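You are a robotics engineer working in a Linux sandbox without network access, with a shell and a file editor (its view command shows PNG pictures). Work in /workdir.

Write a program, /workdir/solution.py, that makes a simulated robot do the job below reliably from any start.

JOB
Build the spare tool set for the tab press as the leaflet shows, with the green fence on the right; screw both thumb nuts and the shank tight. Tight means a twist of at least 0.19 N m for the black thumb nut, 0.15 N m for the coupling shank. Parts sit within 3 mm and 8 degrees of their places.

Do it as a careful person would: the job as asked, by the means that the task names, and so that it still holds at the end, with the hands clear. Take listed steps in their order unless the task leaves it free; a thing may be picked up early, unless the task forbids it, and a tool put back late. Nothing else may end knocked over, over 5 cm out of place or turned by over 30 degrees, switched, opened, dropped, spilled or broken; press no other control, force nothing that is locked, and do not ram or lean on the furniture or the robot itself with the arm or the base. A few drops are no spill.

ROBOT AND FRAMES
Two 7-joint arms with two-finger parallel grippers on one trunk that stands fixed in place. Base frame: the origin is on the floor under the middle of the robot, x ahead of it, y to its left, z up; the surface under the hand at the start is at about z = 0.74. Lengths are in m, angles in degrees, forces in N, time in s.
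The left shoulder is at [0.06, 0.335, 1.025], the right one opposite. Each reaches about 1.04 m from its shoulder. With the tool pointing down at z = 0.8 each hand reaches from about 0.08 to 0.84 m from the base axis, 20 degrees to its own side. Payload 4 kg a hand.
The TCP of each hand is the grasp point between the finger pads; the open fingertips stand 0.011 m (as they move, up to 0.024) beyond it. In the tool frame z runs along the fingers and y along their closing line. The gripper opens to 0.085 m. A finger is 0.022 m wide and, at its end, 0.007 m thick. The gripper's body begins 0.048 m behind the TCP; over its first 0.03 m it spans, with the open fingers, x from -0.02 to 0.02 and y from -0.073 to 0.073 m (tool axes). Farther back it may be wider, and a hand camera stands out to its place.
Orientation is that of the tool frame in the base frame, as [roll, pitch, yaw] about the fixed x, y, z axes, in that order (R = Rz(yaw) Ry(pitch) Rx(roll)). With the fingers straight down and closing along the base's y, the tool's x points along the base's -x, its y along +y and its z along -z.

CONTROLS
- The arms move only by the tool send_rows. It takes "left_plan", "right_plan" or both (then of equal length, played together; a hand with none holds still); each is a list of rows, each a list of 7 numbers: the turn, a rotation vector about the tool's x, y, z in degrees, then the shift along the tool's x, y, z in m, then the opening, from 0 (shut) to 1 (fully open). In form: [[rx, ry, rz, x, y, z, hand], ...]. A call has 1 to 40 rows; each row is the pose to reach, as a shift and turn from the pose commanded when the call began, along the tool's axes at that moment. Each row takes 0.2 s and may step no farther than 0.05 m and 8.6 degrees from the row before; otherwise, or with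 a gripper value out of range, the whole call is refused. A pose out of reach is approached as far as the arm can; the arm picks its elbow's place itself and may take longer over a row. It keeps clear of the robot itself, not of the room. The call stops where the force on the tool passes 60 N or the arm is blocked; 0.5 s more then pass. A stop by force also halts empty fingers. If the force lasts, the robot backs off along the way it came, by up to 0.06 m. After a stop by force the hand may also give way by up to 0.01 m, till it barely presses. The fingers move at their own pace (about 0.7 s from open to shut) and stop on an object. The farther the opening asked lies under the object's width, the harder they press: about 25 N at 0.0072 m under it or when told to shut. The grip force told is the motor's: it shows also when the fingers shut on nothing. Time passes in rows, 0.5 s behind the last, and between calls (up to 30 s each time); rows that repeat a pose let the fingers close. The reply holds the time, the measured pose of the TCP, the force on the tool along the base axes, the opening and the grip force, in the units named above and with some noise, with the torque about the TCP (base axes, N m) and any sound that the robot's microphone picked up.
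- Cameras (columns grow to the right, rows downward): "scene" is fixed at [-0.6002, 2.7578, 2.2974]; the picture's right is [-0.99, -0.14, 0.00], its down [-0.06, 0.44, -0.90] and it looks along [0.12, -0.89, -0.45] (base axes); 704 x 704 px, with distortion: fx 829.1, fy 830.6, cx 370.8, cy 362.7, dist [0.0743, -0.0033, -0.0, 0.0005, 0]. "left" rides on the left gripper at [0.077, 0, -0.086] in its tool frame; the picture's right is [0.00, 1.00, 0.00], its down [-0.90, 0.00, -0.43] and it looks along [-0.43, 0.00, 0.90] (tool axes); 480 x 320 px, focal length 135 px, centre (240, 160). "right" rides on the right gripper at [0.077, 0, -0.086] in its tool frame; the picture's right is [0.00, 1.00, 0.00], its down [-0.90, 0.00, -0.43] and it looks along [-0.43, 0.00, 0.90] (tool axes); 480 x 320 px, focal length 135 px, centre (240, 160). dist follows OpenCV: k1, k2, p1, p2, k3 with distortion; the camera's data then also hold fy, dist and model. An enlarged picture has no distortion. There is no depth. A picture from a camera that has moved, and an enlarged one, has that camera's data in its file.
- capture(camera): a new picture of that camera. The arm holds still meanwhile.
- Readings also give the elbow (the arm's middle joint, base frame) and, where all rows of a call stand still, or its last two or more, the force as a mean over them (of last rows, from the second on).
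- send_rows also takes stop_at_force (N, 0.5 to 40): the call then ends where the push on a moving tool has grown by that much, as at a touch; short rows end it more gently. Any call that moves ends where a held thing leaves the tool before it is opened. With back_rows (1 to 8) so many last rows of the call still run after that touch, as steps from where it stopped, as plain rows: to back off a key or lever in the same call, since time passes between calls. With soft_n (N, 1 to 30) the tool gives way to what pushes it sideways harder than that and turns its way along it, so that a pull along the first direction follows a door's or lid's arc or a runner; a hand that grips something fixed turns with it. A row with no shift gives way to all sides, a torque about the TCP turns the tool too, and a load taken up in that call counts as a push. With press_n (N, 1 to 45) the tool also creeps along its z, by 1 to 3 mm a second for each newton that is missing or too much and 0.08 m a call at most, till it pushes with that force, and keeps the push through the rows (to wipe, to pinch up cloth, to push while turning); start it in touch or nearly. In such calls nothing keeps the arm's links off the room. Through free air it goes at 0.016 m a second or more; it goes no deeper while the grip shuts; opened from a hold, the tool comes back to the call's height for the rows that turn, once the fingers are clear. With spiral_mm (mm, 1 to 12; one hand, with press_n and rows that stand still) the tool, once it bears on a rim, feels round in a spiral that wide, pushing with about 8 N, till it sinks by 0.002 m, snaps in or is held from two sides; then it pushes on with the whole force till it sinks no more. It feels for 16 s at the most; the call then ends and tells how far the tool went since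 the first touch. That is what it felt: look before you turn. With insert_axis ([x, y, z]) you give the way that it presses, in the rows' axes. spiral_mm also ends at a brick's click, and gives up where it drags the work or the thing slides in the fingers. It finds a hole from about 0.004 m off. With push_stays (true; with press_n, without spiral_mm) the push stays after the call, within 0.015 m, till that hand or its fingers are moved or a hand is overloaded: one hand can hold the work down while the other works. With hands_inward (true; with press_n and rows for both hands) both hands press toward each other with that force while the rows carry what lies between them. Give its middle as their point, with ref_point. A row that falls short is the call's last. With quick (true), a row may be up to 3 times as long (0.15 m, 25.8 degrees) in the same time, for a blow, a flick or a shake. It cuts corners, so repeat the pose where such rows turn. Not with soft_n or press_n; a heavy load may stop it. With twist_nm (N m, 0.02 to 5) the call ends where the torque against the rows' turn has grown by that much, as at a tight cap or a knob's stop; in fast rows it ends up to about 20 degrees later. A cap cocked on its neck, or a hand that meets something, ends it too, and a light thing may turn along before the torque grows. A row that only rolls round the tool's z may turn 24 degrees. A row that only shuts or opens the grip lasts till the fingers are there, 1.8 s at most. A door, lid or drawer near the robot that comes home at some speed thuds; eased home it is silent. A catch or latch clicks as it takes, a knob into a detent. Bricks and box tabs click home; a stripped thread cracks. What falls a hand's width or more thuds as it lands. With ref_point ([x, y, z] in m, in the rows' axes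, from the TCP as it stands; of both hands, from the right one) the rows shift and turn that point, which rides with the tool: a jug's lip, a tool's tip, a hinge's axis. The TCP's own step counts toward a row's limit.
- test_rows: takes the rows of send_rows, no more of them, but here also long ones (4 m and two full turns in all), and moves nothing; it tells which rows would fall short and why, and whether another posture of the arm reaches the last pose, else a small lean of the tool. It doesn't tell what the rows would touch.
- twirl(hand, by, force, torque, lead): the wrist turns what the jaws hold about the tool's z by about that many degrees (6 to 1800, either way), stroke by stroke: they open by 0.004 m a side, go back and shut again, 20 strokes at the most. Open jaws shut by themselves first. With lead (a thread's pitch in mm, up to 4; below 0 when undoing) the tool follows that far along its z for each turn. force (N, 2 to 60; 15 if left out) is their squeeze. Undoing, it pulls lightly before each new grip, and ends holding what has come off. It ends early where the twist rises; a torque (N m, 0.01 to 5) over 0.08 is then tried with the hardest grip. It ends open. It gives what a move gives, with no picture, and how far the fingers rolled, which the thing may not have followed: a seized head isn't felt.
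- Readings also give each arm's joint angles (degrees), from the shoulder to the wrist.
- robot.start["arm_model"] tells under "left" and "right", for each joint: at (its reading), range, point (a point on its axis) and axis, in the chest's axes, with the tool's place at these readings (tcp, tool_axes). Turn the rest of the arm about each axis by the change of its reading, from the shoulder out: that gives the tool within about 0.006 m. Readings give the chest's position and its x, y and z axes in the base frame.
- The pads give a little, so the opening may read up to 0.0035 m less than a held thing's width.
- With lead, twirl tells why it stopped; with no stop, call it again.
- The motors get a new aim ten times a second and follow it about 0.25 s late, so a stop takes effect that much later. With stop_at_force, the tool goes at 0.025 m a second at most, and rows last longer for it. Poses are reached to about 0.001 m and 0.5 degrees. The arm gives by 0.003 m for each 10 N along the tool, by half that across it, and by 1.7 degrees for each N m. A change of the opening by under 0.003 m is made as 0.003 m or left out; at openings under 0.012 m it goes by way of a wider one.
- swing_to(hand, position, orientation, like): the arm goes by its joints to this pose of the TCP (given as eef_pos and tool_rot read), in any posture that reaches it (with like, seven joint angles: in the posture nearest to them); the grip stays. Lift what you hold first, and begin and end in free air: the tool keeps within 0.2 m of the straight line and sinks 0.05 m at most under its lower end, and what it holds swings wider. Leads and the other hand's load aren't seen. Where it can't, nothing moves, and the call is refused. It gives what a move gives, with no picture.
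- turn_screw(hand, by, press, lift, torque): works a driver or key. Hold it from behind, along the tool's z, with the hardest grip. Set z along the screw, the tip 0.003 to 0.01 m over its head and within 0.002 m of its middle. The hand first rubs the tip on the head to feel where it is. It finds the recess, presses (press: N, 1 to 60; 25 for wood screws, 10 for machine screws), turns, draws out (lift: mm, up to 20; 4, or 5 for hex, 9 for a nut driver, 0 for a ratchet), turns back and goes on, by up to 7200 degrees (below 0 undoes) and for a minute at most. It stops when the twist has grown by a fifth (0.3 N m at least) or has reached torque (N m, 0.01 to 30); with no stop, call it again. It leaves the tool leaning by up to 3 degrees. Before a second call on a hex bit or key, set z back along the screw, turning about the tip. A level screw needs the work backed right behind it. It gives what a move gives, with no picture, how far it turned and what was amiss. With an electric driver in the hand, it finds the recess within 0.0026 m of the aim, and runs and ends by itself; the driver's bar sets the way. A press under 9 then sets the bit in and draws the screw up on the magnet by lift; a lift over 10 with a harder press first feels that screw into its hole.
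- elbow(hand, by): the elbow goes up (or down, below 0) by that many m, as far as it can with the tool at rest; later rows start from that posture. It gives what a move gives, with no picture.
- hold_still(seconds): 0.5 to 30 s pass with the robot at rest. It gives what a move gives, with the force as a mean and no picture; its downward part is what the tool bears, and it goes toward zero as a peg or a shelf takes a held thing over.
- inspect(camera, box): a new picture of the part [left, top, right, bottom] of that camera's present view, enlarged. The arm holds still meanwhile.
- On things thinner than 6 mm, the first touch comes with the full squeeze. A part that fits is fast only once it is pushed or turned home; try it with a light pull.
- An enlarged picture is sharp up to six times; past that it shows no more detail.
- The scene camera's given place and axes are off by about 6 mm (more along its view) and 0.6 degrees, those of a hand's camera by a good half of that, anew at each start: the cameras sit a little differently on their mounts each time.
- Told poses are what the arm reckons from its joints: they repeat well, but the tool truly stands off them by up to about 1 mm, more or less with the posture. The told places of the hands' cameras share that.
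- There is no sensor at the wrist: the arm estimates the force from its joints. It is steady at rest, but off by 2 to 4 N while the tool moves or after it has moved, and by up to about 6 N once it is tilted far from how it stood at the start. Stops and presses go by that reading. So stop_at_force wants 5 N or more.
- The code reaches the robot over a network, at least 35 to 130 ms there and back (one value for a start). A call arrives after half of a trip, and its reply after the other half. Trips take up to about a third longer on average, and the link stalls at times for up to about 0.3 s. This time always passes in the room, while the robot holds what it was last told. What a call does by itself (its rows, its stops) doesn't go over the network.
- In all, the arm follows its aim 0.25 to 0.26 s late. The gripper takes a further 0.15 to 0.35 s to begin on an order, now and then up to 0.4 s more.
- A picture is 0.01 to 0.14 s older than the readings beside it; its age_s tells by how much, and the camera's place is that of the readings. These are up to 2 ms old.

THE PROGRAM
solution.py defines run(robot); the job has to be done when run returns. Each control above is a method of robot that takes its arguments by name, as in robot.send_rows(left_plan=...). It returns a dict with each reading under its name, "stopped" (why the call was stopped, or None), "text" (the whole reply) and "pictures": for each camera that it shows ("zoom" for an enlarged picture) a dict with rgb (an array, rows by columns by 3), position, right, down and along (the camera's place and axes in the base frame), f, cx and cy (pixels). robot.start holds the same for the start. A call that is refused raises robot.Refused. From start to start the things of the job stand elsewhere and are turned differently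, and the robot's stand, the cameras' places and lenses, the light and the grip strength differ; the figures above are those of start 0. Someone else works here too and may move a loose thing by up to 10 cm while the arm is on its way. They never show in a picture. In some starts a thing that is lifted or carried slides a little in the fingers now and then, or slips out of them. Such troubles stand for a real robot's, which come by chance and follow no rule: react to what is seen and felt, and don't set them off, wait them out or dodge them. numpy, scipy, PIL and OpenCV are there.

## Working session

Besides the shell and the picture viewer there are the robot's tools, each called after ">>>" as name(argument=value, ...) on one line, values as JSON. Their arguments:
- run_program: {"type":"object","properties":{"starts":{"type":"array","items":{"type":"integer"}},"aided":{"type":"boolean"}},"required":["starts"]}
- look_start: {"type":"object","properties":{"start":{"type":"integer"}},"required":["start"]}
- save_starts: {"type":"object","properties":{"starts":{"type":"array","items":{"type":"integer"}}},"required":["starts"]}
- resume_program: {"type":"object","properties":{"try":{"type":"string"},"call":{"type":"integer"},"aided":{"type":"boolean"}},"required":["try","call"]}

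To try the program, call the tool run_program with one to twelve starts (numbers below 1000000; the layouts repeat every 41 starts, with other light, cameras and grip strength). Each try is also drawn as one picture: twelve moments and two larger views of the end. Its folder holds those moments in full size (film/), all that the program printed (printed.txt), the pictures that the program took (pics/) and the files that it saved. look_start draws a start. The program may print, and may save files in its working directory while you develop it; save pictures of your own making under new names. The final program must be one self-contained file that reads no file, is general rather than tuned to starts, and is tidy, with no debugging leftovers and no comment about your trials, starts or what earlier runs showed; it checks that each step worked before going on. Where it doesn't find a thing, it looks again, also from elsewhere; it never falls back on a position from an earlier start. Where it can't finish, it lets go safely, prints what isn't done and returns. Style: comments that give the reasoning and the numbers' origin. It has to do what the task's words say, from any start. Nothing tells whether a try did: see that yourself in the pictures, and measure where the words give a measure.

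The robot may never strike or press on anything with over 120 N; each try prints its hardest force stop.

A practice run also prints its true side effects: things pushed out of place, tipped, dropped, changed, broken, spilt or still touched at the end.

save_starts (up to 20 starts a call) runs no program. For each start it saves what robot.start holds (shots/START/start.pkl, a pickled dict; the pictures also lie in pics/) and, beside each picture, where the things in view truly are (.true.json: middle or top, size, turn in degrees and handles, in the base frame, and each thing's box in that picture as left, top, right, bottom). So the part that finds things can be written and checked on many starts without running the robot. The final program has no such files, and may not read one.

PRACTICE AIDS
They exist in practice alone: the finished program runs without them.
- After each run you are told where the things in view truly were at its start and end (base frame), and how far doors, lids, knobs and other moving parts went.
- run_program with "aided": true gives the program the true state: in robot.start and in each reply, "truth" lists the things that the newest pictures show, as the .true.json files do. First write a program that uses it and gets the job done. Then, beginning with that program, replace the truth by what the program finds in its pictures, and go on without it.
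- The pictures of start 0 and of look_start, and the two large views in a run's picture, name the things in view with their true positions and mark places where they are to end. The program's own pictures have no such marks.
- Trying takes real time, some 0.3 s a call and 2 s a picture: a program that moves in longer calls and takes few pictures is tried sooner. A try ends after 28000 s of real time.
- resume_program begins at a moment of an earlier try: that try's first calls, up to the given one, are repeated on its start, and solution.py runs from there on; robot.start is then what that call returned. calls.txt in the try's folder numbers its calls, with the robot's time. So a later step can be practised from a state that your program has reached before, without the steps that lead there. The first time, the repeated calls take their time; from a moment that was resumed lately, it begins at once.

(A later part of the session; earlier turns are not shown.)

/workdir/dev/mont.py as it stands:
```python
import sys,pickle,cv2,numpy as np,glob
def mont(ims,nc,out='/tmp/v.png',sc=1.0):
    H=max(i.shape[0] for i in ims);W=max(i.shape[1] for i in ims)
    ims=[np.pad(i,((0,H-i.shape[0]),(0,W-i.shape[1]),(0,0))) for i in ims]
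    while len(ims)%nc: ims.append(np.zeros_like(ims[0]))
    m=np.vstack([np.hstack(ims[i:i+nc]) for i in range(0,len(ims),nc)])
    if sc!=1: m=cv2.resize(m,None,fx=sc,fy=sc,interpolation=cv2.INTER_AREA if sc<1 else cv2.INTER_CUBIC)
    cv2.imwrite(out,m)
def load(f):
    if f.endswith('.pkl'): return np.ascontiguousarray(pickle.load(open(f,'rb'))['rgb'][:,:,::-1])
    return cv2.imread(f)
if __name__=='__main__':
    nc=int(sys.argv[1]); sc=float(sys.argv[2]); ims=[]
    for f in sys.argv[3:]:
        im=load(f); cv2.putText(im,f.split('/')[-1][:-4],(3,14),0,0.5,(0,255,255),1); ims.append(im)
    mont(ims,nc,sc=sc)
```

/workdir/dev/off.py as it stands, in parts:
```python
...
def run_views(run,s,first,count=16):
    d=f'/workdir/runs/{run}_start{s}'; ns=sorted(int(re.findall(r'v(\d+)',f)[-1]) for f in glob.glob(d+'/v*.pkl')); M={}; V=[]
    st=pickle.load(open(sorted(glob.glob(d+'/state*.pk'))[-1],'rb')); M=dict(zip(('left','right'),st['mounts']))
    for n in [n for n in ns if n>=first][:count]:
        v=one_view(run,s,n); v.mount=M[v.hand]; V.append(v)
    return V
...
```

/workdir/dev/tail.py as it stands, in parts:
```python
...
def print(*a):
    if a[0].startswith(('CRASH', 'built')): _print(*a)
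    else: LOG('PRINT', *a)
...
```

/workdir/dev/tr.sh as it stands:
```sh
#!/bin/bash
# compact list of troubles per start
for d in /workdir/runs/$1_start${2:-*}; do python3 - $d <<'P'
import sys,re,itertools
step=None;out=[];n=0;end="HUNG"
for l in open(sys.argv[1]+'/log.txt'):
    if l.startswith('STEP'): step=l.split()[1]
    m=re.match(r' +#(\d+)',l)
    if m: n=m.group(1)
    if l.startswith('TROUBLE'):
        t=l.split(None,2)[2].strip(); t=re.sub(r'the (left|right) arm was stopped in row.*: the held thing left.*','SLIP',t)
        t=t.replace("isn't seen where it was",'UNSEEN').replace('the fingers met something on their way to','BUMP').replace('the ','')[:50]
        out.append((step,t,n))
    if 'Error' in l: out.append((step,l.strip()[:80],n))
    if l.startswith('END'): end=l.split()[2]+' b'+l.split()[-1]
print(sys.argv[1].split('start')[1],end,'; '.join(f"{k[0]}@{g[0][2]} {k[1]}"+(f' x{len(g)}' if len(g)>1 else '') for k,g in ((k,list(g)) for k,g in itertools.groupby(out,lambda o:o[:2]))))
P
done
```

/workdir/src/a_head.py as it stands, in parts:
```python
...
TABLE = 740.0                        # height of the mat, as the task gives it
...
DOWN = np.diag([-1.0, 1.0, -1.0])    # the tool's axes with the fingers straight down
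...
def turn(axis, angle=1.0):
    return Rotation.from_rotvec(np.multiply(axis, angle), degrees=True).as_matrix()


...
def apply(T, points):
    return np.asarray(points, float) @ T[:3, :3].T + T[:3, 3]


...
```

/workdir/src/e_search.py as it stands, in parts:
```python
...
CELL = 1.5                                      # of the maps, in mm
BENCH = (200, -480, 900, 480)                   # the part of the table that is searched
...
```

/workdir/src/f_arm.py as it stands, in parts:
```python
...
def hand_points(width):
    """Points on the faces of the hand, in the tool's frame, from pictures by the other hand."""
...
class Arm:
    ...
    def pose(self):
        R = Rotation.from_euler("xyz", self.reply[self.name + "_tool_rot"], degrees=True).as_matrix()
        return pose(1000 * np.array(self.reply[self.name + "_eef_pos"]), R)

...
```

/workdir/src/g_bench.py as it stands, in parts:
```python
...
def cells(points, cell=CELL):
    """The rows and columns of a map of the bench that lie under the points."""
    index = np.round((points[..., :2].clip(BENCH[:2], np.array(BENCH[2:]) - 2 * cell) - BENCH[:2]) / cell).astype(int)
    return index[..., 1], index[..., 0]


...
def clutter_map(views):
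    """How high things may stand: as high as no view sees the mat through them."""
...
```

```bash
cd /workdir; dev/tr.sh 024; grep -h "^plan\|TROUBLE\|^take_stock" runs/024_start24/log.txt | cut -c1-170 | sed 's/  */ /g' | tail -32; echo; grep -h "^plan\|TROUBLE\|^take_stock" runs/024_start38/log.txt | cut -c1-170 | sed 's/  */ /g' | tail -16
```

```text
24 2400s b5 5@208 SLIP x3; 5@271 bed has slipped out; 5@342 it isn't seen at its place; 5@393 no way is found to take bed x2; 5@479 def _alarm(*a): raise RuntimeError('watchdog'); 5@479 RuntimeError: watchdog
27 2400s b10 8@311 slotted clamp has been moved; 10@433 def _alarm(*a): raise RuntimeError('watchdog'); 10@433 RuntimeError: watchdog
32 2400s b10 5@229 SLIP; 5@231 bed has slipped out; 10@421 def _alarm(*a): raise RuntimeError('watchdog'); 10@421 RuntimeError: watchdog
38 2400s b9 9@328 BUMP slotted clamp x3; 9@496 slotted clamp UNSEEN; 9@526 def _alarm(*a): raise RuntimeError('watchdog'); 9@526 RuntimeError: watchdog
take_stock [74s] 
plan [0s] === 0 insulator c5.4 aside=1 from [ 839. -139. 750.] r [ 0. -15. 0. 181.] w23 skew 0 to [423. 40. 768.] [ -0. -15. 0. 180.]
plan [0s] === 0 insulator c0.5 aside=0 from [430. 40. 750.] l [-0. -0. 0. 90.] w4 skew 0 to [594. 131. 794.] [ 0. -0. 0. 120.]
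plan [1s] === 1 anvil c0.2 aside=0 from [515. -37. 748.] l [-0. -0. 0. 64.] w23 skew 0 to [576. 120. 795.] [ 0. -0. 0. 210.]
plan [1s] === 2 anvil c1.3 aside=0 from [ 514. -176. 748.] l [ -0. -0. 0. 165.] w23 skew 0 to [612. 141. 795.] [ 0. -0. 0. 210.]
plan [0s] === 3 riser bar c0.0 aside=0 from [648. 238. 746.] l [ 0. 0. -0. 66.] w20 skew 0 to [569. 58. 782.] [ 0. -0. 0. 120.]
plan [0s] === 4 riser bar c4.6 aside=0 from [454. 397. 745.] l [ -0. 0. 0. 177.] w20 skew 0 to [670. 116. 783.] [ 0. -0. 0. 120.]
plan [0s] === 5 bed c8.4 aside=1 from [761. 106. 745.] l [-15. -0. 0. 270.] w58 skew 0 to [390. 95. 763.] [15. -0. 0. 90.]
plan [0s] === 5 bed c3.3 aside=0 from [390. 100. 745.] l [ 0. -0. 0. 90.] w58 skew 0 to [619. 87. 790.] [ 0. -0. 0. 210.]
TROUBLE play the left arm was stopped in row 5 (left hand): the held thing left the tool; the commanded pose is now the measured one
TROUBLE play the left arm was stopped in row 4 (left hand): the held thing left the tool; the commanded pose is now the measured one
take_stock [181s] 
plan [0s] === 5 bed c3.6 aside=0 from [622. 84. 789.] l [ 4. 11. -0. 211.] w58 skew 0 to [619. 88. 791.] [ 0. -0. 0. 210.]
TROUBLE play the left arm was stopped in row 9 (left hand): the held thing left the tool; the commanded pose is now the measured one
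TROUBLE see_held the bed has slipped out
take_stock [163s] 
plan [0s] === 5 bed c3.6 aside=0 from [617. 92. 798.] l [-15. -9. 0. 210.] w58 skew 0 to [619. 88. 791.] [ 0. -0. 0. 210.]
TROUBLE do it isn't seen at its place
take_stock [172s] 
TROUBLE plan no way is found to take the bed
take_stock [179s] 
TROUBLE plan no way is found to take the bed

plan [0s] === 6 end stop c5.4 aside=0 from [478. -26. 744.] l [ -6. 1. 0. 169.] w25 skew 6 to [573. 63. 805.] [ 0. -0. 0. 182.]
plan [0s] === 7 side fence c0.4 aside=0 from [622. 236. 744.] l [ -0. -0. 0. 119.] w25 skew 0 to [578. -53. 803.] [ 0. -0. 0. 182.]
plan [0s] === 8 slotted clamp c0.9 aside=0 from [ 577. -148. 744.] r [ -0. -0. 0. 169.] w19 skew 0 to [573. 63. 811.] [ -0. -0. 0. 182.]
plan [1s] === 9 guard c5.6 aside=1 from [754. 207. 769.] l [-0. -0. 0. 83.] w4 skew 0 to [436. 43. 797.] [ 0. -0. 0. 120.]
take_stock [134s] 
plan [0s] === 9 slotted clamp c11.3 aside=1 from [880. 275. 744.] l [ 24. -38. 0. 212.] w50 skew 0 to [458. 14. 764.] [-39. 22. 0. 60.]
TROUBLE approach the fingers met something on their way to the slotted clamp
take_stock [133s] 
plan [0s] === 9 slotted clamp c29.2 aside=1 from [879. 274. 744.] l [ 24. -38. 0. 32.] w50 skew 0 to [430. 4. 764.] [45. -0. 0. 90.]
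TROUBLE approach the fingers met something on their way to the slotted clamp
take_stock [160s] 
plan [0s] === 9 slotted clamp c44.7 aside=1 from [880. 275. 743.] l [ 24. -38. 0. 212.] w50 skew 0 to [457. 13. 764.] [-39. 22. 0. 60.]
TROUBLE approach the fingers met something on their way to the slotted clamp
take_stock [164s] 
plan [3s] === 9 slotted clamp c23.4 aside=1 from [879. 274. 743.] l [ -2. -27. 0. 190.] PUSH to [841. 271. 769.] [ -2. -27. 0. 190.]
TROUBLE approach the slotted clamp isn't seen where it was
```

```bash
cd /workdir; sed -n '/=== 5 bed c3.3/,$p' runs/024_start24/log.txt | grep -v "att=\[ *-\?0\. *-8\. *0\. 180" | grep -v "^   [a-z].* yaw .* up " | cut -c1-200 | sed 's/  */ /g' | grep -v "swing_to" | awk 'NR<=150' | grep -v "l [0-9]* p=.*w=85" | head -120
```

```text
plan [0s] === 5 bed c3.3 aside=0 from [390. 100. 745.] l [ 0. -0. 0. 90.] w58 skew 0 to [619. 87. 790.] [ 0. -0. 0. 210.]
 #195 t=393.5 (3.6s) l 9 p=[390. 99.9 880.7] att=[ 0. 0. -0. 90.] w=72.3 F=[1.3, 2.6, 0.9] Mz=0.11 
 merit v196 bed 0.89 at [389.6 100. 745. ] up 0 moved 0.4
 #197 t=394.8 (2.0s) l 2 p=[389.9 99.9 880.6] att=[ 0. -0. 0. 90.] w=72.3 F=[1.2, 1.9, 1.0] Mz=-0.04 
 #198 t=398.9 (5.8s) l 18 {'stop_at_force': 10} p=[389.4 100.2 792.7] att=[-0. 0. 0. 90.] w=72.3 F=[-0.1, 2.9, 2.2] Mz=0.07 
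 merit v199 bed 0.76 at [389.5 99.9 745. ] up 0 moved 0.1
 #200 t=400.3 (1.7s) l 2 p=[389.7 100.1 793.1] att=[-0. 0. 0. 90.] w=72.3 F=[-0.1, 2.9, 2.2] Mz=0.07 
 #201 t=402.1 (2.8s) l 6 {'stop_at_force': 10} p=[389.8 100.3 763.1] att=[-0. 0. 0. 90.] w=72.3 F=[-1.6, 3.3, 1.8] Mz=-0.02 
 #202 t=404.2 (4.7s) l 3 p=[389.7 100.2 763.3] att=[-0. 0. 0. 90.] w=57.9 F=[-0.8, 3.9, 1.8] Mz=-0.04 
 #203 t=405.8 (3.9s) l 5 {'stop_at_force': 25} p=[389.9 99.9 788.7] att=[-0. 0. 0. 90.] w=57.9 F=[-0.9, 2.0, -0.4] Mz=-0.21 
 #204 t=411.0 (12.1s) l 23 p=[619.2 87.5 836. ] att=[ 0. -0. 0. 210.] w=57.9 F=[-1.0, 2.3, -0.6] Mz=0.01 
 fit v205 0.75 moved [ 0.08 0.2 0.09 0.01 -0.02 0.12] spread 0.3
see_base [1s] [612.47 99.71 740.43 0.11 -0.07 30.21]
 fit v206 0.79 moved [ 0.19 -0.09 0.43 -0. -0.04 0.03] spread 0.4
see_held [1s] bed vs guess (tool axes) [ 0.19 -0.09 0.43] [-0. -0.04 0.03] True
 #207 t=412.3 (2.6s) l 2 p=[618.6 87. 826.5] att=[ 0. -0. 0. 211.] w=57.9 F=[-1.1, 1.4, -0.1] Mz=0.07 
 #208 t=414.0 (4.4s) l 19 {'stop_at_force': 8} p=[610.2 103.4 821.6] att=[ 2. 1. -0. 211.] w=15.6 F=[-15.5, 19.7, 10.5] Mz=-0.32 q=[18, 52, -9, 67, 9, 63, -59] STOP stopped in row 5 (left hand): 
TROUBLE play the left arm was stopped in row 5 (left hand): the held thing left the tool; the commanded pose is now the measured one
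PRINT bed: the left arm was stopped in row 5 (left hand): the held thing left the tool; the commanded pose is now the measured one
 #209 t=415.3 (3.7s) l 14 {'stop_at_force': 25} p=[617.1 92.1 838.5] att=[ 1. 0. -0. 211.] w=0.0 F=[0.0, 1.8, 1.2] Mz=-0.04 q=[19, 52, -9, 66, 9, 64, -59] STOP stopped in row 4 (left hand): the 
TROUBLE play the left arm was stopped in row 4 (left hand): the held thing left the tool; the commanded pose is now the measured one
PRINT bed: the left arm was stopped in row 4 (left hand): the held thing left the tool; the commanded pose is now the measured one
 #210 t=417.2 (3.9s) l 7 p=[616.7 91.9 960.3] att=[ 1. 0. -0. 211.] w=0.0 F=[0.2, 1.9, 1.3] Mz=-0.17 
 #248 t=506.2 (6.7s) l 17 p=[556.6 121.5 930.7] att=[ 0. -0. 0. 157.] w=0.0 F=[-0.7, 2.1, 0.9] Mz=-0.04 
 #250 t=510.1 (6.2s) l 16 p=[640.2 88.3 889.1] att=[-0. 0. 0. 77.] w=0.0 F=[-0.8, 2.7, 2.3] Mz=0.07 
 #252 t=513.3 (5.3s) l 13 p=[600.6 72.3 892.5] att=[ -7. -17. 0. 22.] w=0.0 F=[0.6, 1.6, 0.4] Mz=-0.18 
 #254 t=517.8 (7.3s) l 19 p=[632.6 145.8 892. ] att=[-18. 8. 0. 127.] w=0.0 F=[1.1, 1.9, 1.3] Mz=-0.15 
 #256 t=521.7 (7.7s) l 16 p=[592.9 53.9 891.8] att=[ 18. -8. 0. 197.] w=0.0 F=[-0.1, 2.3, 0.2] Mz=-0.01 
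 #258 t=525.5 (5.8s) l 16 p=[612.1 99.5 889.2] att=[ -0. 0. 0. 277.] w=0.0 F=[-0.8, 1.3, 1.4] Mz=-0.02 
take_stock [181s] 
 truth bakelite bed [621, 83, 789] yaw -148.0 tilt 11
plan [0s] === 5 bed c3.6 aside=0 from [622. 84. 789.] l [ 4. 11. -0. 211.] w58 skew 0 to [619. 88. 791.] [ 0. -0. 0. 210.]
 #260 t=559.8 (50.8s) l 14 p=[630.1 80.7 887.9] att=[ 4. 11. -0. 212.] w=72.3 F=[0.5, 3.3, 1.4] Mz=0.07 
 merit v261 bed 0.79 at [621.5 83.8 789.3] up 11 moved 0.3
 #262 t=561.1 (2.1s) l 2 p=[630.1 80.7 888.2] att=[ 4. 11. -0. 212.] w=72.3 F=[0.5, 3.4, 1.5] Mz=0.06 
 #263 t=564.0 (5.4s) l 11 {'stop_at_force': 10} p=[630.4 80.9 836.5] att=[ 4. 11. -0. 212.] w=72.3 F=[1.2, 2.4, 0.4] Mz=-0.03 
 merit v264 bed 0.74 at [621.5 83.8 789.3] up 12 moved 0.1
 #265 t=565.4 (1.5s) l 2 p=[630.4 80.8 836.7] att=[ 4. 11. -0. 212.] w=72.3 F=[1.2, 2.4, 0.1] Mz=-0.02 
 #266 t=567.3 (2.4s) l 7 {'stop_at_force': 10} p=[624.5 82.9 807.9] att=[ 4. 11. -0. 212.] w=72.3 F=[-0.7, 2.5, 0.4] Mz=-0.05 
 #267 t=569.6 (4.2s) l 3 p=[625.2 82.6 807.1] att=[ 4. 11. -0. 212.] w=57.9 F=[-1.3, 2.2, -0.1] Mz=0.01 
 #268 t=571.3 (3.9s) l 5 {'stop_at_force': 25} p=[624.7 82.5 832.5] att=[ 4. 11. -0. 212.] w=57.9 F=[-2.5, 3.3, 0.6] Mz=-0.06 
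 #269 t=573.8 (4.9s) l 9 p=[619.6 87.6 835.8] att=[ 0. 0. -0. 210.] w=47.7 F=[-1.1, 1.7, 3.3] Mz=0.03 q=[17, 52, -14, 65, 12, 64, -61] STOP stopped in row 9 (left hand): the held thing left the
TROUBLE play the left arm was stopped in row 9 (left hand): the held thing left the tool; the commanded pose is now the measured one
PRINT bed: the left arm was stopped in row 9 (left hand): the held thing left the tool; the commanded pose is now the measured one
 #270 t=576.6 (4.8s) l 11 {'stop_at_force': 25} p=[619.4 87.4 889.5] att=[ 0. 0. -0. 210.] w=0.0 F=[0.2, 3.4, 2.5] Mz=-0.18 
 #271 t=582.5 (9.4s) l 26 p=[410.3 100.2 793. ] att=[-0. -0. 0. 60.] w=0.0 F=[-0.5, 1.2, 2.1] Mz=-0.2 
TROUBLE see_held the bed has slipped out
PRINT bed: the bed has slipped out
 #272 t=584.9 (4.3s) l 9 p=[409.5 99.5 960.7] att=[ 0. -0. 0. 60.] w=0.0 F=[0.2, 2.9, -0.5] Mz=-0.05 
 #310 t=671.1 (5.8s) l 17 p=[558.3 123.4 930.1] att=[ -0. 0. 0. 157.] w=0.0 F=[-1.3, 0.9, 0.9] Mz=-0.08 
 #312 t=675.0 (6.3s) l 16 p=[639.9 87.6 890.1] att=[ 0. 0. -0. 77.] w=0.0 F=[0.9, 2.0, 3.1] Mz=-0.01 
 #314 t=678.3 (4.5s) l 13 p=[600.8 72.1 892.4] att=[ -7. -17. 0. 22.] w=0.0 F=[-1.5, 2.6, 0.4] Mz=-0.14 
 #316 t=682.7 (6.7s) l 19 p=[632.5 146.5 892.3] att=[-18. 8. 0. 127.] w=0.0 F=[-1.2, 1.9, 0.6] Mz=-0.06 
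 #318 t=686.6 (5.4s) l 16 p=[593.2 53.9 892.2] att=[ 19. -8. 0. 197.] w=0.0 F=[-1.7, 3.2, 2.7] Mz=-0.14 
 #320 t=690.5 (5.3s) l 16 p=[612.3 100. 889.5] att=[ -0. -0. 0. 277.] w=0.0 F=[-0.3, 2.4, 2.7] Mz=-0.07 
take_stock [163s] 
 truth bakelite bed [617, 91, 798] yaw -150.0 tilt 17
plan [0s] === 5 bed c3.6 aside=0 from [617. 92. 798.] l [-15. -9. 0. 210.] w58 skew 0 to [619. 88. 791.] [ 0. -0. 0. 210.]
 #322 t=724.7 (39.9s) l 14 p=[609.3 104.4 893.2] att=[-15. -9. 0. 210.] w=72.0 F=[-0.6, 1.8, 2.8] Mz=-0.24 
 merit v323 bed 0.79 at [617.3 91.8 798.1] up 17 moved 0.3
 #324 t=726.0 (1.4s) l 2 p=[609.5 103.4 892.8] att=[-15. -9. 0. 210.] w=72.0 F=[-0.9, 1.8, 2.1] Mz=-0.17 
 #325 t=728.6 (3.3s) l 10 {'stop_at_force': 10} p=[609.9 103.8 844. ] att=[-15. -9. 0. 210.] w=72.0 F=[-0.9, 2.7, 0.8] Mz=-0.13 
 merit v326 bed 0.73 at [617.2 91.7 798.1] up 17 moved 0.2
 #327 t=729.9 (1.5s) l 2 p=[610. 103.8 844.1] att=[-15. -9. 0. 210.] w=72.0 F=[-1.0, 2.7, 0.9] Mz=-0.13 
 #328 t=731.7 (2.9s) l 6 {'stop_at_force': 10} p=[613.7 96. 814.4] att=[-15. -9. 0. 210.] w=72.0 F=[1.5, 2.9, 1.7] Mz=-0.15 
 #329 t=733.5 (3.5s) l 3 p=[613.7 96.8 815. ] att=[-15. -9. 0. 210.] w=57.9 F=[-1.4, 2.5, 1.8] Mz=-0.16 
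 #330 t=735.1 (3.3s) l 5 {'stop_at_force': 25} p=[614. 96. 840.7] att=[-15. -9. 0. 210.] w=57.9 F=[-0.6, 0.8, 1.0] Mz=-0.14 
 #331 t=737.6 (5.0s) l 10 p=[619.7 87.5 834.9] att=[ 0. -0. 0. 210.] w=57.9 F=[-0.4, 1.4, 0.4] Mz=-0.1 
 fit v332 0.35 moved [ 0.25 -0.58 -0.19 -0. -0. 0.56] spread 0.3
 #333 t=739.0 (2.2s) l 3 p=[619.2 87.2 905.8] att=[ 0. -0. 0. 210.] w=57.9 F=[-1.5, 2.2, 1.4] Mz=-0.12 
 fit v334 0.45 moved [-0.73 -0.46 0.02 0. -0. 1.64] spread 0.3
see_base [4s] [611.74 99.25 740.45 0.11 -0.07 31.85]
 fit v335 0.77 moved [-0.89 -0.19 0.6 0.01 -0.07 -0.05] spread 0.4
 fit v335 0.78 moved [-0.69 -0.21 0.95 1.16 1.51 -0.36] spread 8
see_held [1s] bed vs guess (tool axes) [-0.89 -0.19 0.6 ] [ 0.01 -0.07 -0.05] True
 #336 t=740.5 (2.7s) l 3 p=[619.1 87.2 825.4] att=[ 0. -0. 0. 212.] w=57.9 F=[-1.5, 1.4, 1.7] Mz=0.0 
 #337 t=742.6 (4.8s) l 19 {'stop_at_force': 8} p=[620.1 86.9 822.5] att=[ 0. -0. 0. 212.] w=57.9 F=[-2.1, 3.3, 1.9] Mz=-0.07 STOP stopped in row
 #338 t=750.6 (22.6s) l 2 {'press_n': 10, 'spiral_mm': 3} p=[621.8 83.5 790.2] att=[ 1. 0. -0. 211.] w=57.9 F=[-0.2, 1.8, 3.3] Mz=-0.2 q=[21, 56, -8, 65, 8, 60, -60] STOP stopped in row 2 (left 
 | the left tool went since the first touch: [0.0021, -0.0034, -0.0322]
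 #339 t=751.8 (3.1s) l 3 {'stop_at_force': 12} p=[621.9 83.4 790.1] att=[ 1. 0. -0. 211.] w=57.9 F=[-2.4, 3.1, 9.2] Mz=-0.19 
lower [33s] True off [ 2.55 -3.81 -0.14]
 #340 t=753.8 (4.0s) l 3 p=[621.8 83.5 790.3] att=[ 1. 0. -0. 211.] w=61.5 F=[-0.7, 2.3, 3.0] Mz=-0.01 
 #341 t=755.6 (2.4s) l 6 {'stop_at_force': 15} p=[621.7 83.2 811.2] att=[ 1. 0. -0. 211.] w=61.5 F=[-0.4, 2.4, 1.6] Mz=-0.21 
 fit v343 0.36 moved [ 0.1 -0.11 0.08 0.01 -0.01 0.06] spread 0.3
see_base [1s] [611.84 99.14 740.53 0.11 -0.08 31.91]
 fit v344 0.22 moved [ 0.6 0.66 0. -0.07 -0.34 -0.38] spread 0.7
 merit v344 bed 0.14 at [619.4 88.1 772.5] up 0
see_placed [2s] RESULT bed h=None merit 0.14
TROUBLE do it isn't seen at its place
PRINT bed: it isn't seen at its place
take_stock [172s] 
 truth bakelite bed [621, 83, 772] yaw -149.0 tilt 0
TROUBLE plan no way is found to take the bed
PRINT bed: no way is found to take the bed
take_stock [179s] 
 truth bakelite bed [621, 83, 772] yaw -149.0 tilt 0
TROUBLE plan no way is found to take the bed
PRINT bed: no way is found to take the bed
Traceback (most recent call last):
 File "solution.py", line 1919, in run
 try: (_resume if 'state' in DEV else _run)(robot)
 ~~~~~~~~~~~~~~~~~~~~~~~~~~~~~~~~~~~~~^^^^^^^
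 File "solution.py", line 1763, in run
 job.do(step)
 ~~~~~~^^^^^^
 File "solution.py", line 1898, in do
 return _do(self, step)
 File "solution.py", line 1732, in do
 self.survey(next(attempts))
 ~~~~~~~~~~~^^^^^^^^^^^^^^^^
 File "solution.py", line 1842, in survey
 _truth.clear(); pickle.dump(_state() if _job[0] else None, open(f'survey{_n[0]:04d}.pk', 'wb')); _sv(self, attempt)
 ~~~^^^^^^^^^^^^^^^
 File "solution.py", line 1344, in survey
 self.take_stock(views)
 ~~~~~~~~~~~~~~~^^^^^^^
 File "solution.py", line 1864, in g
 r = f(self, *a, **k)
 File "solution.py", line 1405, in take_stock
 these = search(kind, views, kind.sought if kind in self.fumbled else kind.sought[:1], self.things())
```

```bash
cd /workdir; sed -n '/=== 9 slotted clamp c11.3/,$p' runs/024_start38/log.txt | grep -v "att=\[ *-\?0\. *-8\. *0\. 180" | grep -v "^   [a-z].* yaw .* up " | cut -c1-220 | sed 's/  */ /g' | grep -v "swing_to" | head -70
```

```text
plan [0s] === 9 slotted clamp c11.3 aside=1 from [880. 275. 744.] l [ 24. -38. 0. 212.] w50 skew 0 to [458. 14. 764.] [-39. 22. 0. 60.]
 #324 t=652.0 (35.6s) l 14 p=[848.1 254.8 885.4] att=[ 24. -38. 0. 213.] w=64.7 F=[0.0, -1.5, 0.7] Mz=0.09 
 merit v325 slotted clamp 0.79 at [879.2 273.9 743.5] up 0 moved 0.7
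 #326 t=653.3 (1.7s) l 2 p=[848. 253.9 885.7] att=[ 24. -38. 0. 212.] w=64.7 F=[-0.5, -1.5, 0.8] Mz=0.09 
 #327 t=657.8 (7.4s) l 21 {'stop_at_force': 10} p=[847.8 254.4 799.3] att=[ 24. -38. 0. 212.] w=64.4 F=[-0.2, -0.6, 0.6] Mz=0.02 STOP stopped in row
 #328 t=658.7 (1.8s) l 2 p=[848.4 253.8 824.5] att=[ 24. -38. 0. 212.] w=64.7 F=[0.0, -1.2, 0.1] Mz=0.18 
TROUBLE approach the fingers met something on their way to the slotted clamp
PRINT slotted clamp: the fingers met something on their way to the slotted clamp
 #329 t=660.7 (3.1s) l 7 p=[847.9 254.2 959.8] att=[ 24. -38. 0. 212.] w=64.4 F=[-0.6, -1.6, -0.2] Mz=0.04 
 #331 t=668.2 (4.0s) l 10 p=[305.1 355.1 944.6] att=[ -1. -8. 0. 180.] w=64.7 F=[0.6, 0.9, 0.2] Mz=0.05 
 #367 t=748.7 (5.2s) l 18 p=[516.7 50.2 929.7] att=[ -0. 0. 0. 148.] w=64.7 F=[1.0, 0.2, 0.0] Mz=0.03 
 #369 t=752.5 (5.1s) l 15 p=[593.1 3.2 882.9] att=[ 0. -0. 0. 68.] w=64.7 F=[0.3, -0.7, 1.1] Mz=0.06 
 #371 t=755.7 (3.9s) l 13 p=[552.4 -6.6 893.3] att=[ -9. -15. 0. 13.] w=64.7 F=[1.6, -1.0, 1.4] Mz=-0.12 
 #373 t=760.1 (5.8s) l 19 p=[594.4 61. 895.6] att=[-17. 11. 0. 118.] w=64.7 F=[2.3, 0.1, 2.0] Mz=-0.08 
 #375 t=763.9 (4.8s) l 16 p=[542.1 -23.6 894.2] att=[ 17. -11. 0. 188.] w=64.7 F=[-1.1, -0.6, 0.4] Mz=-0.06 
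 #377 t=767.8 (5.3s) l 16 p=[567.8 19.3 883.4] att=[ 0. -0. 0. 268.] w=64.7 F=[0.0, 0.0, 1.1] Mz=0.14 
take_stock [133s] 
 truth smoked guard [450, 20, 765] yaw -60.0 tilt 0
 truth slotted clamp [574, 63, 789] yaw 92.0 tilt 1
 truth slotted clamp [879, 274, 743] yaw -148.0 tilt 0
plan [0s] === 9 slotted clamp c29.2 aside=1 from [879. 274. 744.] l [ 24. -38. 0. 32.] w50 skew 0 to [430. 4. 764.] [45. -0. 0. 90.]
 #379 t=799.1 (38.0s) l 24 p=[773.4 191.7 884.8] att=[ 18. -28. 0. 95.] w=64.7 F=[-1.3, -1.0, 0.3] Mz=-0.04 
 #380 t=801.9 (5.5s) l 11 p=[847.4 254.4 885.7] att=[ 24. -38. 0. 33.] w=64.7 F=[-0.4, -0.8, -0.3] Mz=0.01 
 merit v381 slotted clamp 0.76 at [879.1 273.8 743.5] up 0 moved 0.5
 #382 t=803.1 (1.9s) l 2 p=[847.7 253.8 886.3] att=[ 24. -38. 0. 32.] w=64.7 F=[-0.5, -1.0, -0.3] Mz=-0.02 
 #383 t=807.9 (7.9s) l 21 {'stop_at_force': 10} p=[847. 254.7 785.4] att=[ 24. -38. 0. 33.] w=64.4 F=[-2.3, 1.8, 1.8] Mz=0.05 
 merit v384 slotted clamp 0.53 at [879. 273.8 743.5] up 0 moved 0.1
 #385 t=809.2 (2.4s) l 2 p=[847. 254.7 785.4] att=[ 24. -38. 0. 33.] w=64.4 F=[-2.3, 1.9, 2.1] Mz=0.03 
 #386 t=811.2 (3.7s) l 7 {'stop_at_force': 10} p=[864.5 262.8 767.7] att=[ 23. -39. 0. 32.] w=64.7 F=[-6.8, -2.6, 5.6] Mz=-0.24 
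 #387 t=812.2 (1.9s) l 2 p=[851. 255.5 782. ] att=[ 24. -38. 0. 32.] w=64.7 F=[0.1, -0.8, 1.1] Mz=0.16 
TROUBLE approach the fingers met something on their way to the slotted clamp
PRINT slotted clamp: the fingers met something on their way to the slotted clamp
 #388 t=814.5 (4.4s) l 9 p=[850.9 256.2 959.6] att=[ 24. -38. 0. 33.] w=64.7 F=[0.4, -2.3, -0.7] Mz=0.21 
 #426 t=904.9 (9.0s) l 18 p=[518.6 50.3 931.9] att=[ -0. 0. 0. 148.] w=64.7 F=[-0.3, 0.0, 1.3] Mz=0.13 
 #428 t=908.6 (8.1s) l 15 p=[594.1 3.1 883.4] att=[-0. 0. 0. 68.] w=64.7 F=[0.4, -0.1, 0.5] Mz=0.1 
 #430 t=911.8 (5.8s) l 13 p=[552.6 -6.4 893.4] att=[-10. -15. 0. 13.] w=64.7 F=[0.4, 1.3, 0.2] Mz=-0.12 
 #432 t=916.2 (8.7s) l 19 p=[594.1 61.7 895.6] att=[-17. 11. 0. 118.] w=64.7 F=[0.0, 0.3, 2.1] Mz=0.09 
 #434 t=920.1 (8.4s) l 16 p=[541.7 -23.7 895.1] att=[ 17. -11. 0. 188.] w=64.7 F=[-0.3, -1.1, -0.4] Mz=0.13 
 #436 t=923.9 (7.8s) l 16 p=[568.1 19.2 883.4] att=[ 0. -0. 0. 268.] w=64.7 F=[1.2, -0.9, 1.3] Mz=0.04 
take_stock [160s] 
 truth smoked guard [450, 20, 765] yaw -60.0 tilt 0
 truth slotted clamp [574, 63, 789] yaw 92.0 tilt 1
 truth slotted clamp [879, 274, 743] yaw -148.0 tilt 0
plan [0s] === 9 slotted clamp c44.7 aside=1 from [880. 275. 743.] l [ 24. -38. 0. 212.] w50 skew 0 to [457. 13. 764.] [-39. 22. 0. 60.]
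 #438 t=951.6 (44.1s) l 14 p=[850.6 255.2 885.5] att=[ 24. -38. 0. 212.] w=64.7 F=[-1.0, -1.2, 0.4] Mz=0.07 
 merit v439 slotted clamp 0.75 at [879.4 273.8 743.5] up 0 moved 1.0
 #440 t=952.8 (2.3s) l 2 p=[849.5 254.9 886. ] att=[ 24. -38. 0. 212.] w=64.7 F=[-0.4, -1.0, -0.2] Mz=0.07 
 #441 t=957.6 (9.1s) l 21 {'stop_at_force': 10} p=[849.4 254. 785.7] att=[ 24. -38. 0. 212.] w=64.7 F=[-0.5, -1.2, 0.2] Mz=0.18 
 merit v442 slotted clamp 0.87 at [879.1 273.9 743.5] up 0 moved 0.3
 #443 t=958.9 (2.3s) l 2 p=[849.3 253.9 785.3] att=[ 24. -38. 0. 212.] w=64.7 F=[-0.3, -1.2, 0.2] Mz=0.21 
 #444 t=961.1 (4.3s) l 7 {'stop_at_force': 10} p=[865. 263.8 768. ] att=[ 23. -39. 0. 212.] w=64.7 F=[-0.8, -1.6, 2.2] Mz=0.27 STOP stopped in row
 #445 t=962.0 (2.4s) l 2 p=[849.9 254.6 785.1] att=[ 23. -38. 0. 212.] w=64.7 F=[-0.9, -0.9, 0.7] Mz=0.08 
TROUBLE approach the fingers met something on their way to the slotted clamp
PRINT slotted clamp: the fingers met something on their way to the slotted clamp
 #446 t=964.4 (4.2s) l 9 p=[848.7 256.4 959.6] att=[ 23. -38. 0. 212.] w=64.7 F=[-1.3, -0.3, -0.7] Mz=-0.05 
 #484 t=1054.2 (8.2s) l 18 p=[515.9 49.7 930.6] att=[ -0. 0. 0. 148.] w=64.7 F=[-0.1, 1.0, 0.9] Mz=-0.08 
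 #486 t=1057.8 (7.4s) l 15 p=[593.4 3. 883.4] att=[ 0. 0. -0. 68.] w=64.7 F=[0.3, 0.1, -0.2] Mz=0.04 
 #488 t=1061.1 (6.4s) l 13 p=[552.3 -6.8 892.8] att=[ -9. -15. 0. 13.] w=64.7 F=[1.4, 0.6, 0.7] Mz=-0.14 
 #490 t=1065.6 (7.8s) l 19 p=[594.2 60.6 895.6] att=[-17. 11. 0. 118.] w=64.7 F=[0.5, 0.5, 2.5] Mz=0.02 
 #492 t=1069.5 (5.7s) l 16 p=[541.9 -24. 894.4] att=[ 17. -10. 0. 188.] w=64.7 F=[-0.2, -1.5, 0.6] Mz=0.07 
 #494 t=1073.3 (8.6s) l 16 p=[568.7 18.4 883. ] att=[ -0. 0. 0. 268.] w=64.7 F=[0.2, -0.1, 0.1] Mz=-0.11 
take_stock [164s] 
 truth smoked guard [450, 20, 765] yaw -60.0 tilt 0
 truth slotted clamp [574, 63, 789] yaw 92.0 tilt 1
 truth slotted clamp [879, 274, 743] yaw -148.0 tilt 0
plan [3s] === 9 slotted clamp c23.4 aside=1 from [879. 274. 743.] l [ -2. -27. 0. 190.] PUSH to [841. 271. 769.] [ -2. -27. 0. 190.]
 #496 t=1104.9 (45.7s) l 16 p=[896.2 284.2 893. ] att=[ -2. -27. 0. 190.] w=0.0 F=[0.6, -1.0, 1.2] Mz=-0.01 
 merit v497 slotted clamp 0.00 at [879.3 274.4 743.5] up 0 moved 0.0
TROUBLE approach the slotted clamp isn't seen where it was
PRINT slotted clamp: the slotted clamp isn't seen where it was
```

```bash
cd /workdir; ls runs/024_start38/film | head -20; python3 dev/mont.py 2 1 runs/024_start38/f439.jpg runs/024_start38/f442.jpg runs/024_start38/f384.jpg runs/024_start38/f497.jpg; grep "#327\|#444" runs/024_start38/log.txt | cut -c1-300; grep -n "^ *327\|^ *444\|^ *386" runs/024_start38/calls.txt | cut -c1-600; for r in 021 022 024; do dev/tr.sh $r; done | grep -o "[0-9]*@[0-9]* SLIP" | cut -d@ -f1 | sort -n | uniq -c | tr '\n' ';'; grep -h "left the tool" runs/023_*/printed.txt | cut -c1-70
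```

```text
00_0s.png
01_29s.png
02_70s.png
03_103s.png
04_167s.png
05_248s.png
06_314s.png
07_433s.png
08_540s.png
09_741s.png
10_1058s.png
11_1148s.png
  #327 t=657.8 (7.4s) l 21 {'stop_at_force': 10} p=[847.8 254.4 799.3] att=[ 24. -38.   0. 212.] w=64.4 F=[-0.2, -0.6, 0.6] Mz=0.02 STOP stopped in row
  #444 t=961.1 (4.3s) l 7 {'stop_at_force': 10} p=[865.  263.8 768. ] att=[ 23. -39.   0. 212.] w=64.7 F=[-0.8, -1.6, 2.2] Mz=0.27 STOP stopped in row
327:327 657.8 s send_rows
386:386 811.2 s send_rows
444:444 961.1 s send_rows
      2 2;      1 3;      3 5;      2 6;      1 10;      1 12;      1 13;      1 14;      1 15;      1 16;anvil: the left arm was stopped in row 2 (left hand): the held thing l
insulator: the right arm was stopped in row 5 (right hand): the held t
slotted clamp: the left arm was stopped in row 9 (left hand): the held
sleeve: the right arm was stopped in row 9 (right hand): the held thin
bed: the left arm was stopped in row 6 (left hand): the held thing lef
side fence: the left arm was stopped in row 5 (left hand): the held th
riser bar: the right arm was stopped in row 18 (right hand): the held 
end stop: the left arm was stopped in row 9 (left hand): the held thin
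shank: the right arm was stopped in row 12 (right hand): the held thin
```

View /tmp/v.png

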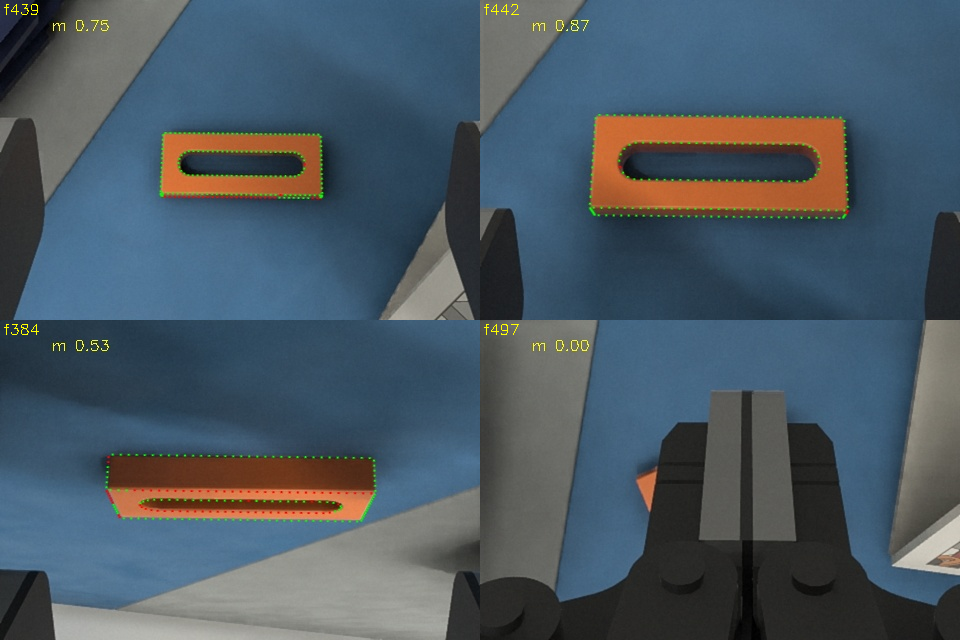

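```bash
cd /workdir/dev; export OMP_NUM_THREADS=1; cat off.py | head -80; ls ../runs/024_start38/*.pk | tr '\n' ' '
```

```text
# offline helpers: execs the src files into this namespace
import glob,pickle,sys,time
for f in sorted(glob.glob('/workdir/src/*.py')): exec(compile(open(f).read(),f,'exec'))
sys.path.insert(0,'/workdir/dev')
from mont import mont
np.set_printoptions(suppress=True,linewidth=180,precision=2)
def load_data(s,run='010'):
    d=pickle.load(open(f'/workdir/runs/{run}_start{s}/data.pkl','rb')); M={h:MOUNT.copy() for h in('left','right')}; V=[]
    for z in d['views']:
        v=View(z,np.array(z['tcp'])*1000,z['w']*1000,M[z['hand']]); v.tag=z['tag']; v.hand=z['hand']; v.rgb=z['rgb']; V.append(v)
    truth={(t['name'],tuple(t['centre'])):t for t in d['truth']+sum([z.get('truth') or [] for z in d['views']],[])}
    return V,list(truth.values()),M
def draw(v,items,sc=1,others=()):
    im=cv2.resize(np.ascontiguousarray(v.rgb[:,:,::-1]),None,fx=sc,fy=sc,interpolation=cv2.INTER_CUBIC)
    for shape,T in items:
        _,uv,n=v.outline(shape,T,others)
        if not len(uv): continue
        o,st=v.edges_near(uv,n,3)
        for u,oo,s in zip(uv,o,st): cv2.circle(im,tuple(((u+0.5)*sc*16-8).astype(int)),10,(0,255,0) if abs(oo)<1.2 and s>0.04 else (0,0,255),-1,cv2.LINE_AA,4)
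    return im
def calibrated(s):
    V,truth,M=load_data(s); t=[t for t in truth if t['name']=='tool base'][0]; B0=pose([t['centre'][0]*1000,t['centre'][1]*1000,740],turn(Z,t['yaw'])); out={}
    for h in M: out[h]=calibrate(base_shape(),B0,[v for v in V if v.hand==h and v.tag=='calib'])
    return V,truth,M,B0,out
def cached(s):
    V,truth,M=load_data(s); M0,B=pickle.load(open('/workdir/dev/calib.pk','rb'))[s]
    for h in M: M[h][:]=M0[h]
    return V,truth,B
import os,re
def survey_views(run,s,first=0):
    d=f'/workdir/runs/{run}_start{s}'; st=pickle.load(open(d+'/state00.pk','rb')); M=dict(zip(('left','right'),st['mounts'])); V=[]
    for f in sorted(glob.glob(d+'/v*.pkl'),key=lambda f:int(re.findall(r'v(\d+)',f)[-1])):
        n=int(re.findall(r'v(\d+)',f)[-1])
        if n<first: continue
        z=pickle.load(open(f,'rb')); v=View(z,z['tcp'],z['w'],M[z['hand']]); v.rgb=z['rgb']; v.n=n; v.hand=z['hand']; V.append(v)
        if len(V)==16: break
    return V,st
def one_view(run,s,n):
    z=pickle.load(open(f'/workdir/runs/{run}_start{s}/v{n:03d}.pkl','rb')); v=View(z,z['tcp'],z['w'],z['mount']); v.rgb=z['rgb']; v.n=n; v.hand=z['hand']; return v
def truth_of(s):
    out={}
    for f in glob.glob(f'/workdir/shots/{s%41}/**/*.true.json',recursive=True):
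        import json; j=json.load(open(f)); j=j if isinstance(j,list) else j.get('things',j)
        for t in j: out[t['name'],tuple(t['centre'])]=t
    return list(out.values())
class Rb: start=pickle.load(open('/workdir/shots/0/start.pkl','rb'))
def good(s,first=0):
    """run-018 survey with good mounts"""
    Ms,B=pickle.load(open('/workdir/dev/cal18.pk','rb'))[s]; V,_=survey_views('018',s,first)
    for v in V: v.mount=Ms[v.hand]
    return V,B
def good_view(s,n):
    v=one_view('018',s,n); v.mount=pickle.load(open('/workdir/dev/cal18.pk','rb'))[s][0][v.hand]; return v
def run_views(run,s,first,count=16):
    d=f'/workdir/runs/{run}_start{s}'; ns=sorted(int(re.findall(r'v(\d+)',f)[-1]) for f in glob.glob(d+'/v*.pkl')); M={}; V=[]
    st=pickle.load(open(sorted(glob.glob(d+'/state*.pk'))[-1],'rb')); M=dict(zip(('left','right'),st['mounts']))
    for n in [n for n in ns if n>=first][:count]:
        v=one_view(run,s,n); v.mount=M[v.hand]; V.append(v)
    return V
KINDS={k.name:k for k in list(globals().values()) if isinstance(k,Kind)}
def job_at(run,s,step):
    st=pickle.load(open(f'/workdir/runs/{run}_start{s}/state{step:02d}.pk','rb')); j=Job(Rb); j.base=st['base']; j.built=STEPS[:step]; j.clutter=st['clutter']; j.loose=[Part(KINDS[n],T) for n,T in st['loose']]; j.carried={KINDS[n] for n in st['carried']}
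    for a,sh in zip(j.arms,st['shoulders']): a.shoulder=sh; a.parked=True
    return j
def show(w): return f"{w.part.kind.name} c{w.cost:.1f} aside={int(w.aside)} from {w.part.T[:3,3].round(0)} {w.arm.name[0]} {w.arm.attitude(w.part.T@w.grasp.tool).round(0)} to {w.goal[:3,3].round(0)} {w.arm.attitude(w.goal).round(0)}"
../runs/024_start38/state00.pk ../runs/024_start38/state01.pk ../runs/024_start38/state02.pk ../runs/024_start38/state03.pk ../runs/024_start38/state04.pk ../runs/024_start38/state05.pk ../runs/024_start38/state06.pk ../runs/024_start38/state07.pk ../runs/024_start38/state08.pk ../runs/024_start38/state09.pk ../runs/024_start38/survey0004.pk ../runs/024_start38/survey0275.pk ../runs/024_start38/survey0330.pk ../runs/024_start38/survey0389.pk ../runs/024_start38/survey0447.pk ../runs/024_start38/survey0499.pk ../runs/024_start38/truth0064.pk ../runs/024_start38/truth0323.pk ../runs/024_start38/truth0378.pk ../runs/024_start38/truth0437.pk ../runs/024_start38/truth0495.pk 
```

```bash
cd /workdir/dev; export OMP_NUM_THREADS=1; cat > t47.py <<'EOF'
from off import *
V=run_views('024',38,447); print([v.n for v in V])
c=clutter_map(V); pickle.dump(c,open('/tmp/c38.pk','wb'))
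im=cv2.applyColorMap((c.clip(0,150)*1.7).astype(np.uint8),cv2.COLORMAP_JET); sc=5
im=cv2.resize(im,None,fx=sc,fy=sc,interpolation=cv2.INTER_NEAREST)
T=pose((865,263.8,768),turn((23,-39,0))@turn(Z,212)@DOWN); P=apply(T,hand_points(65))
for p in P[P[:,2]<TABLE+110]:
    r,cc=cells(p); z=p[2]-TABLE
    cv2.circle(im,(int(cc*sc),int(r*sc)),1,(255,255,255) if z>c[r,cc] else (0,0,0),-1)
print(BENCH,CELL)
r0,c0=cells(np.array([680,130])); im=im[r0*sc:,c0*sc:]
# plan view of colours
vs=[v for v in V if v.hand=='left'][2:4]
out=[cv2.flip(im,0)]+[np.ascontiguousarray(v.rgb[:,:,::-1]) for v in vs]
for i,o in enumerate(out): cv2.imwrite(f'/tmp/o{i}.png',o)
EOF
python3 t47.py; python3 mont.py 2 1 /tmp/o0.png /tmp/o1.png /tmp/o2.png; python3 -c "
import cv2
a=cv2.imread('/workdir/runs/024_start38/film/10_1058s.png'); print(a.shape)"
```

```text
[449, 451, 453, 455, 457, 459, 461, 463, 467, 469, 471, 473, 475, 477, 479, 481]
(200, -480, 900, 480) 1.5
(400, 640, 3)
```

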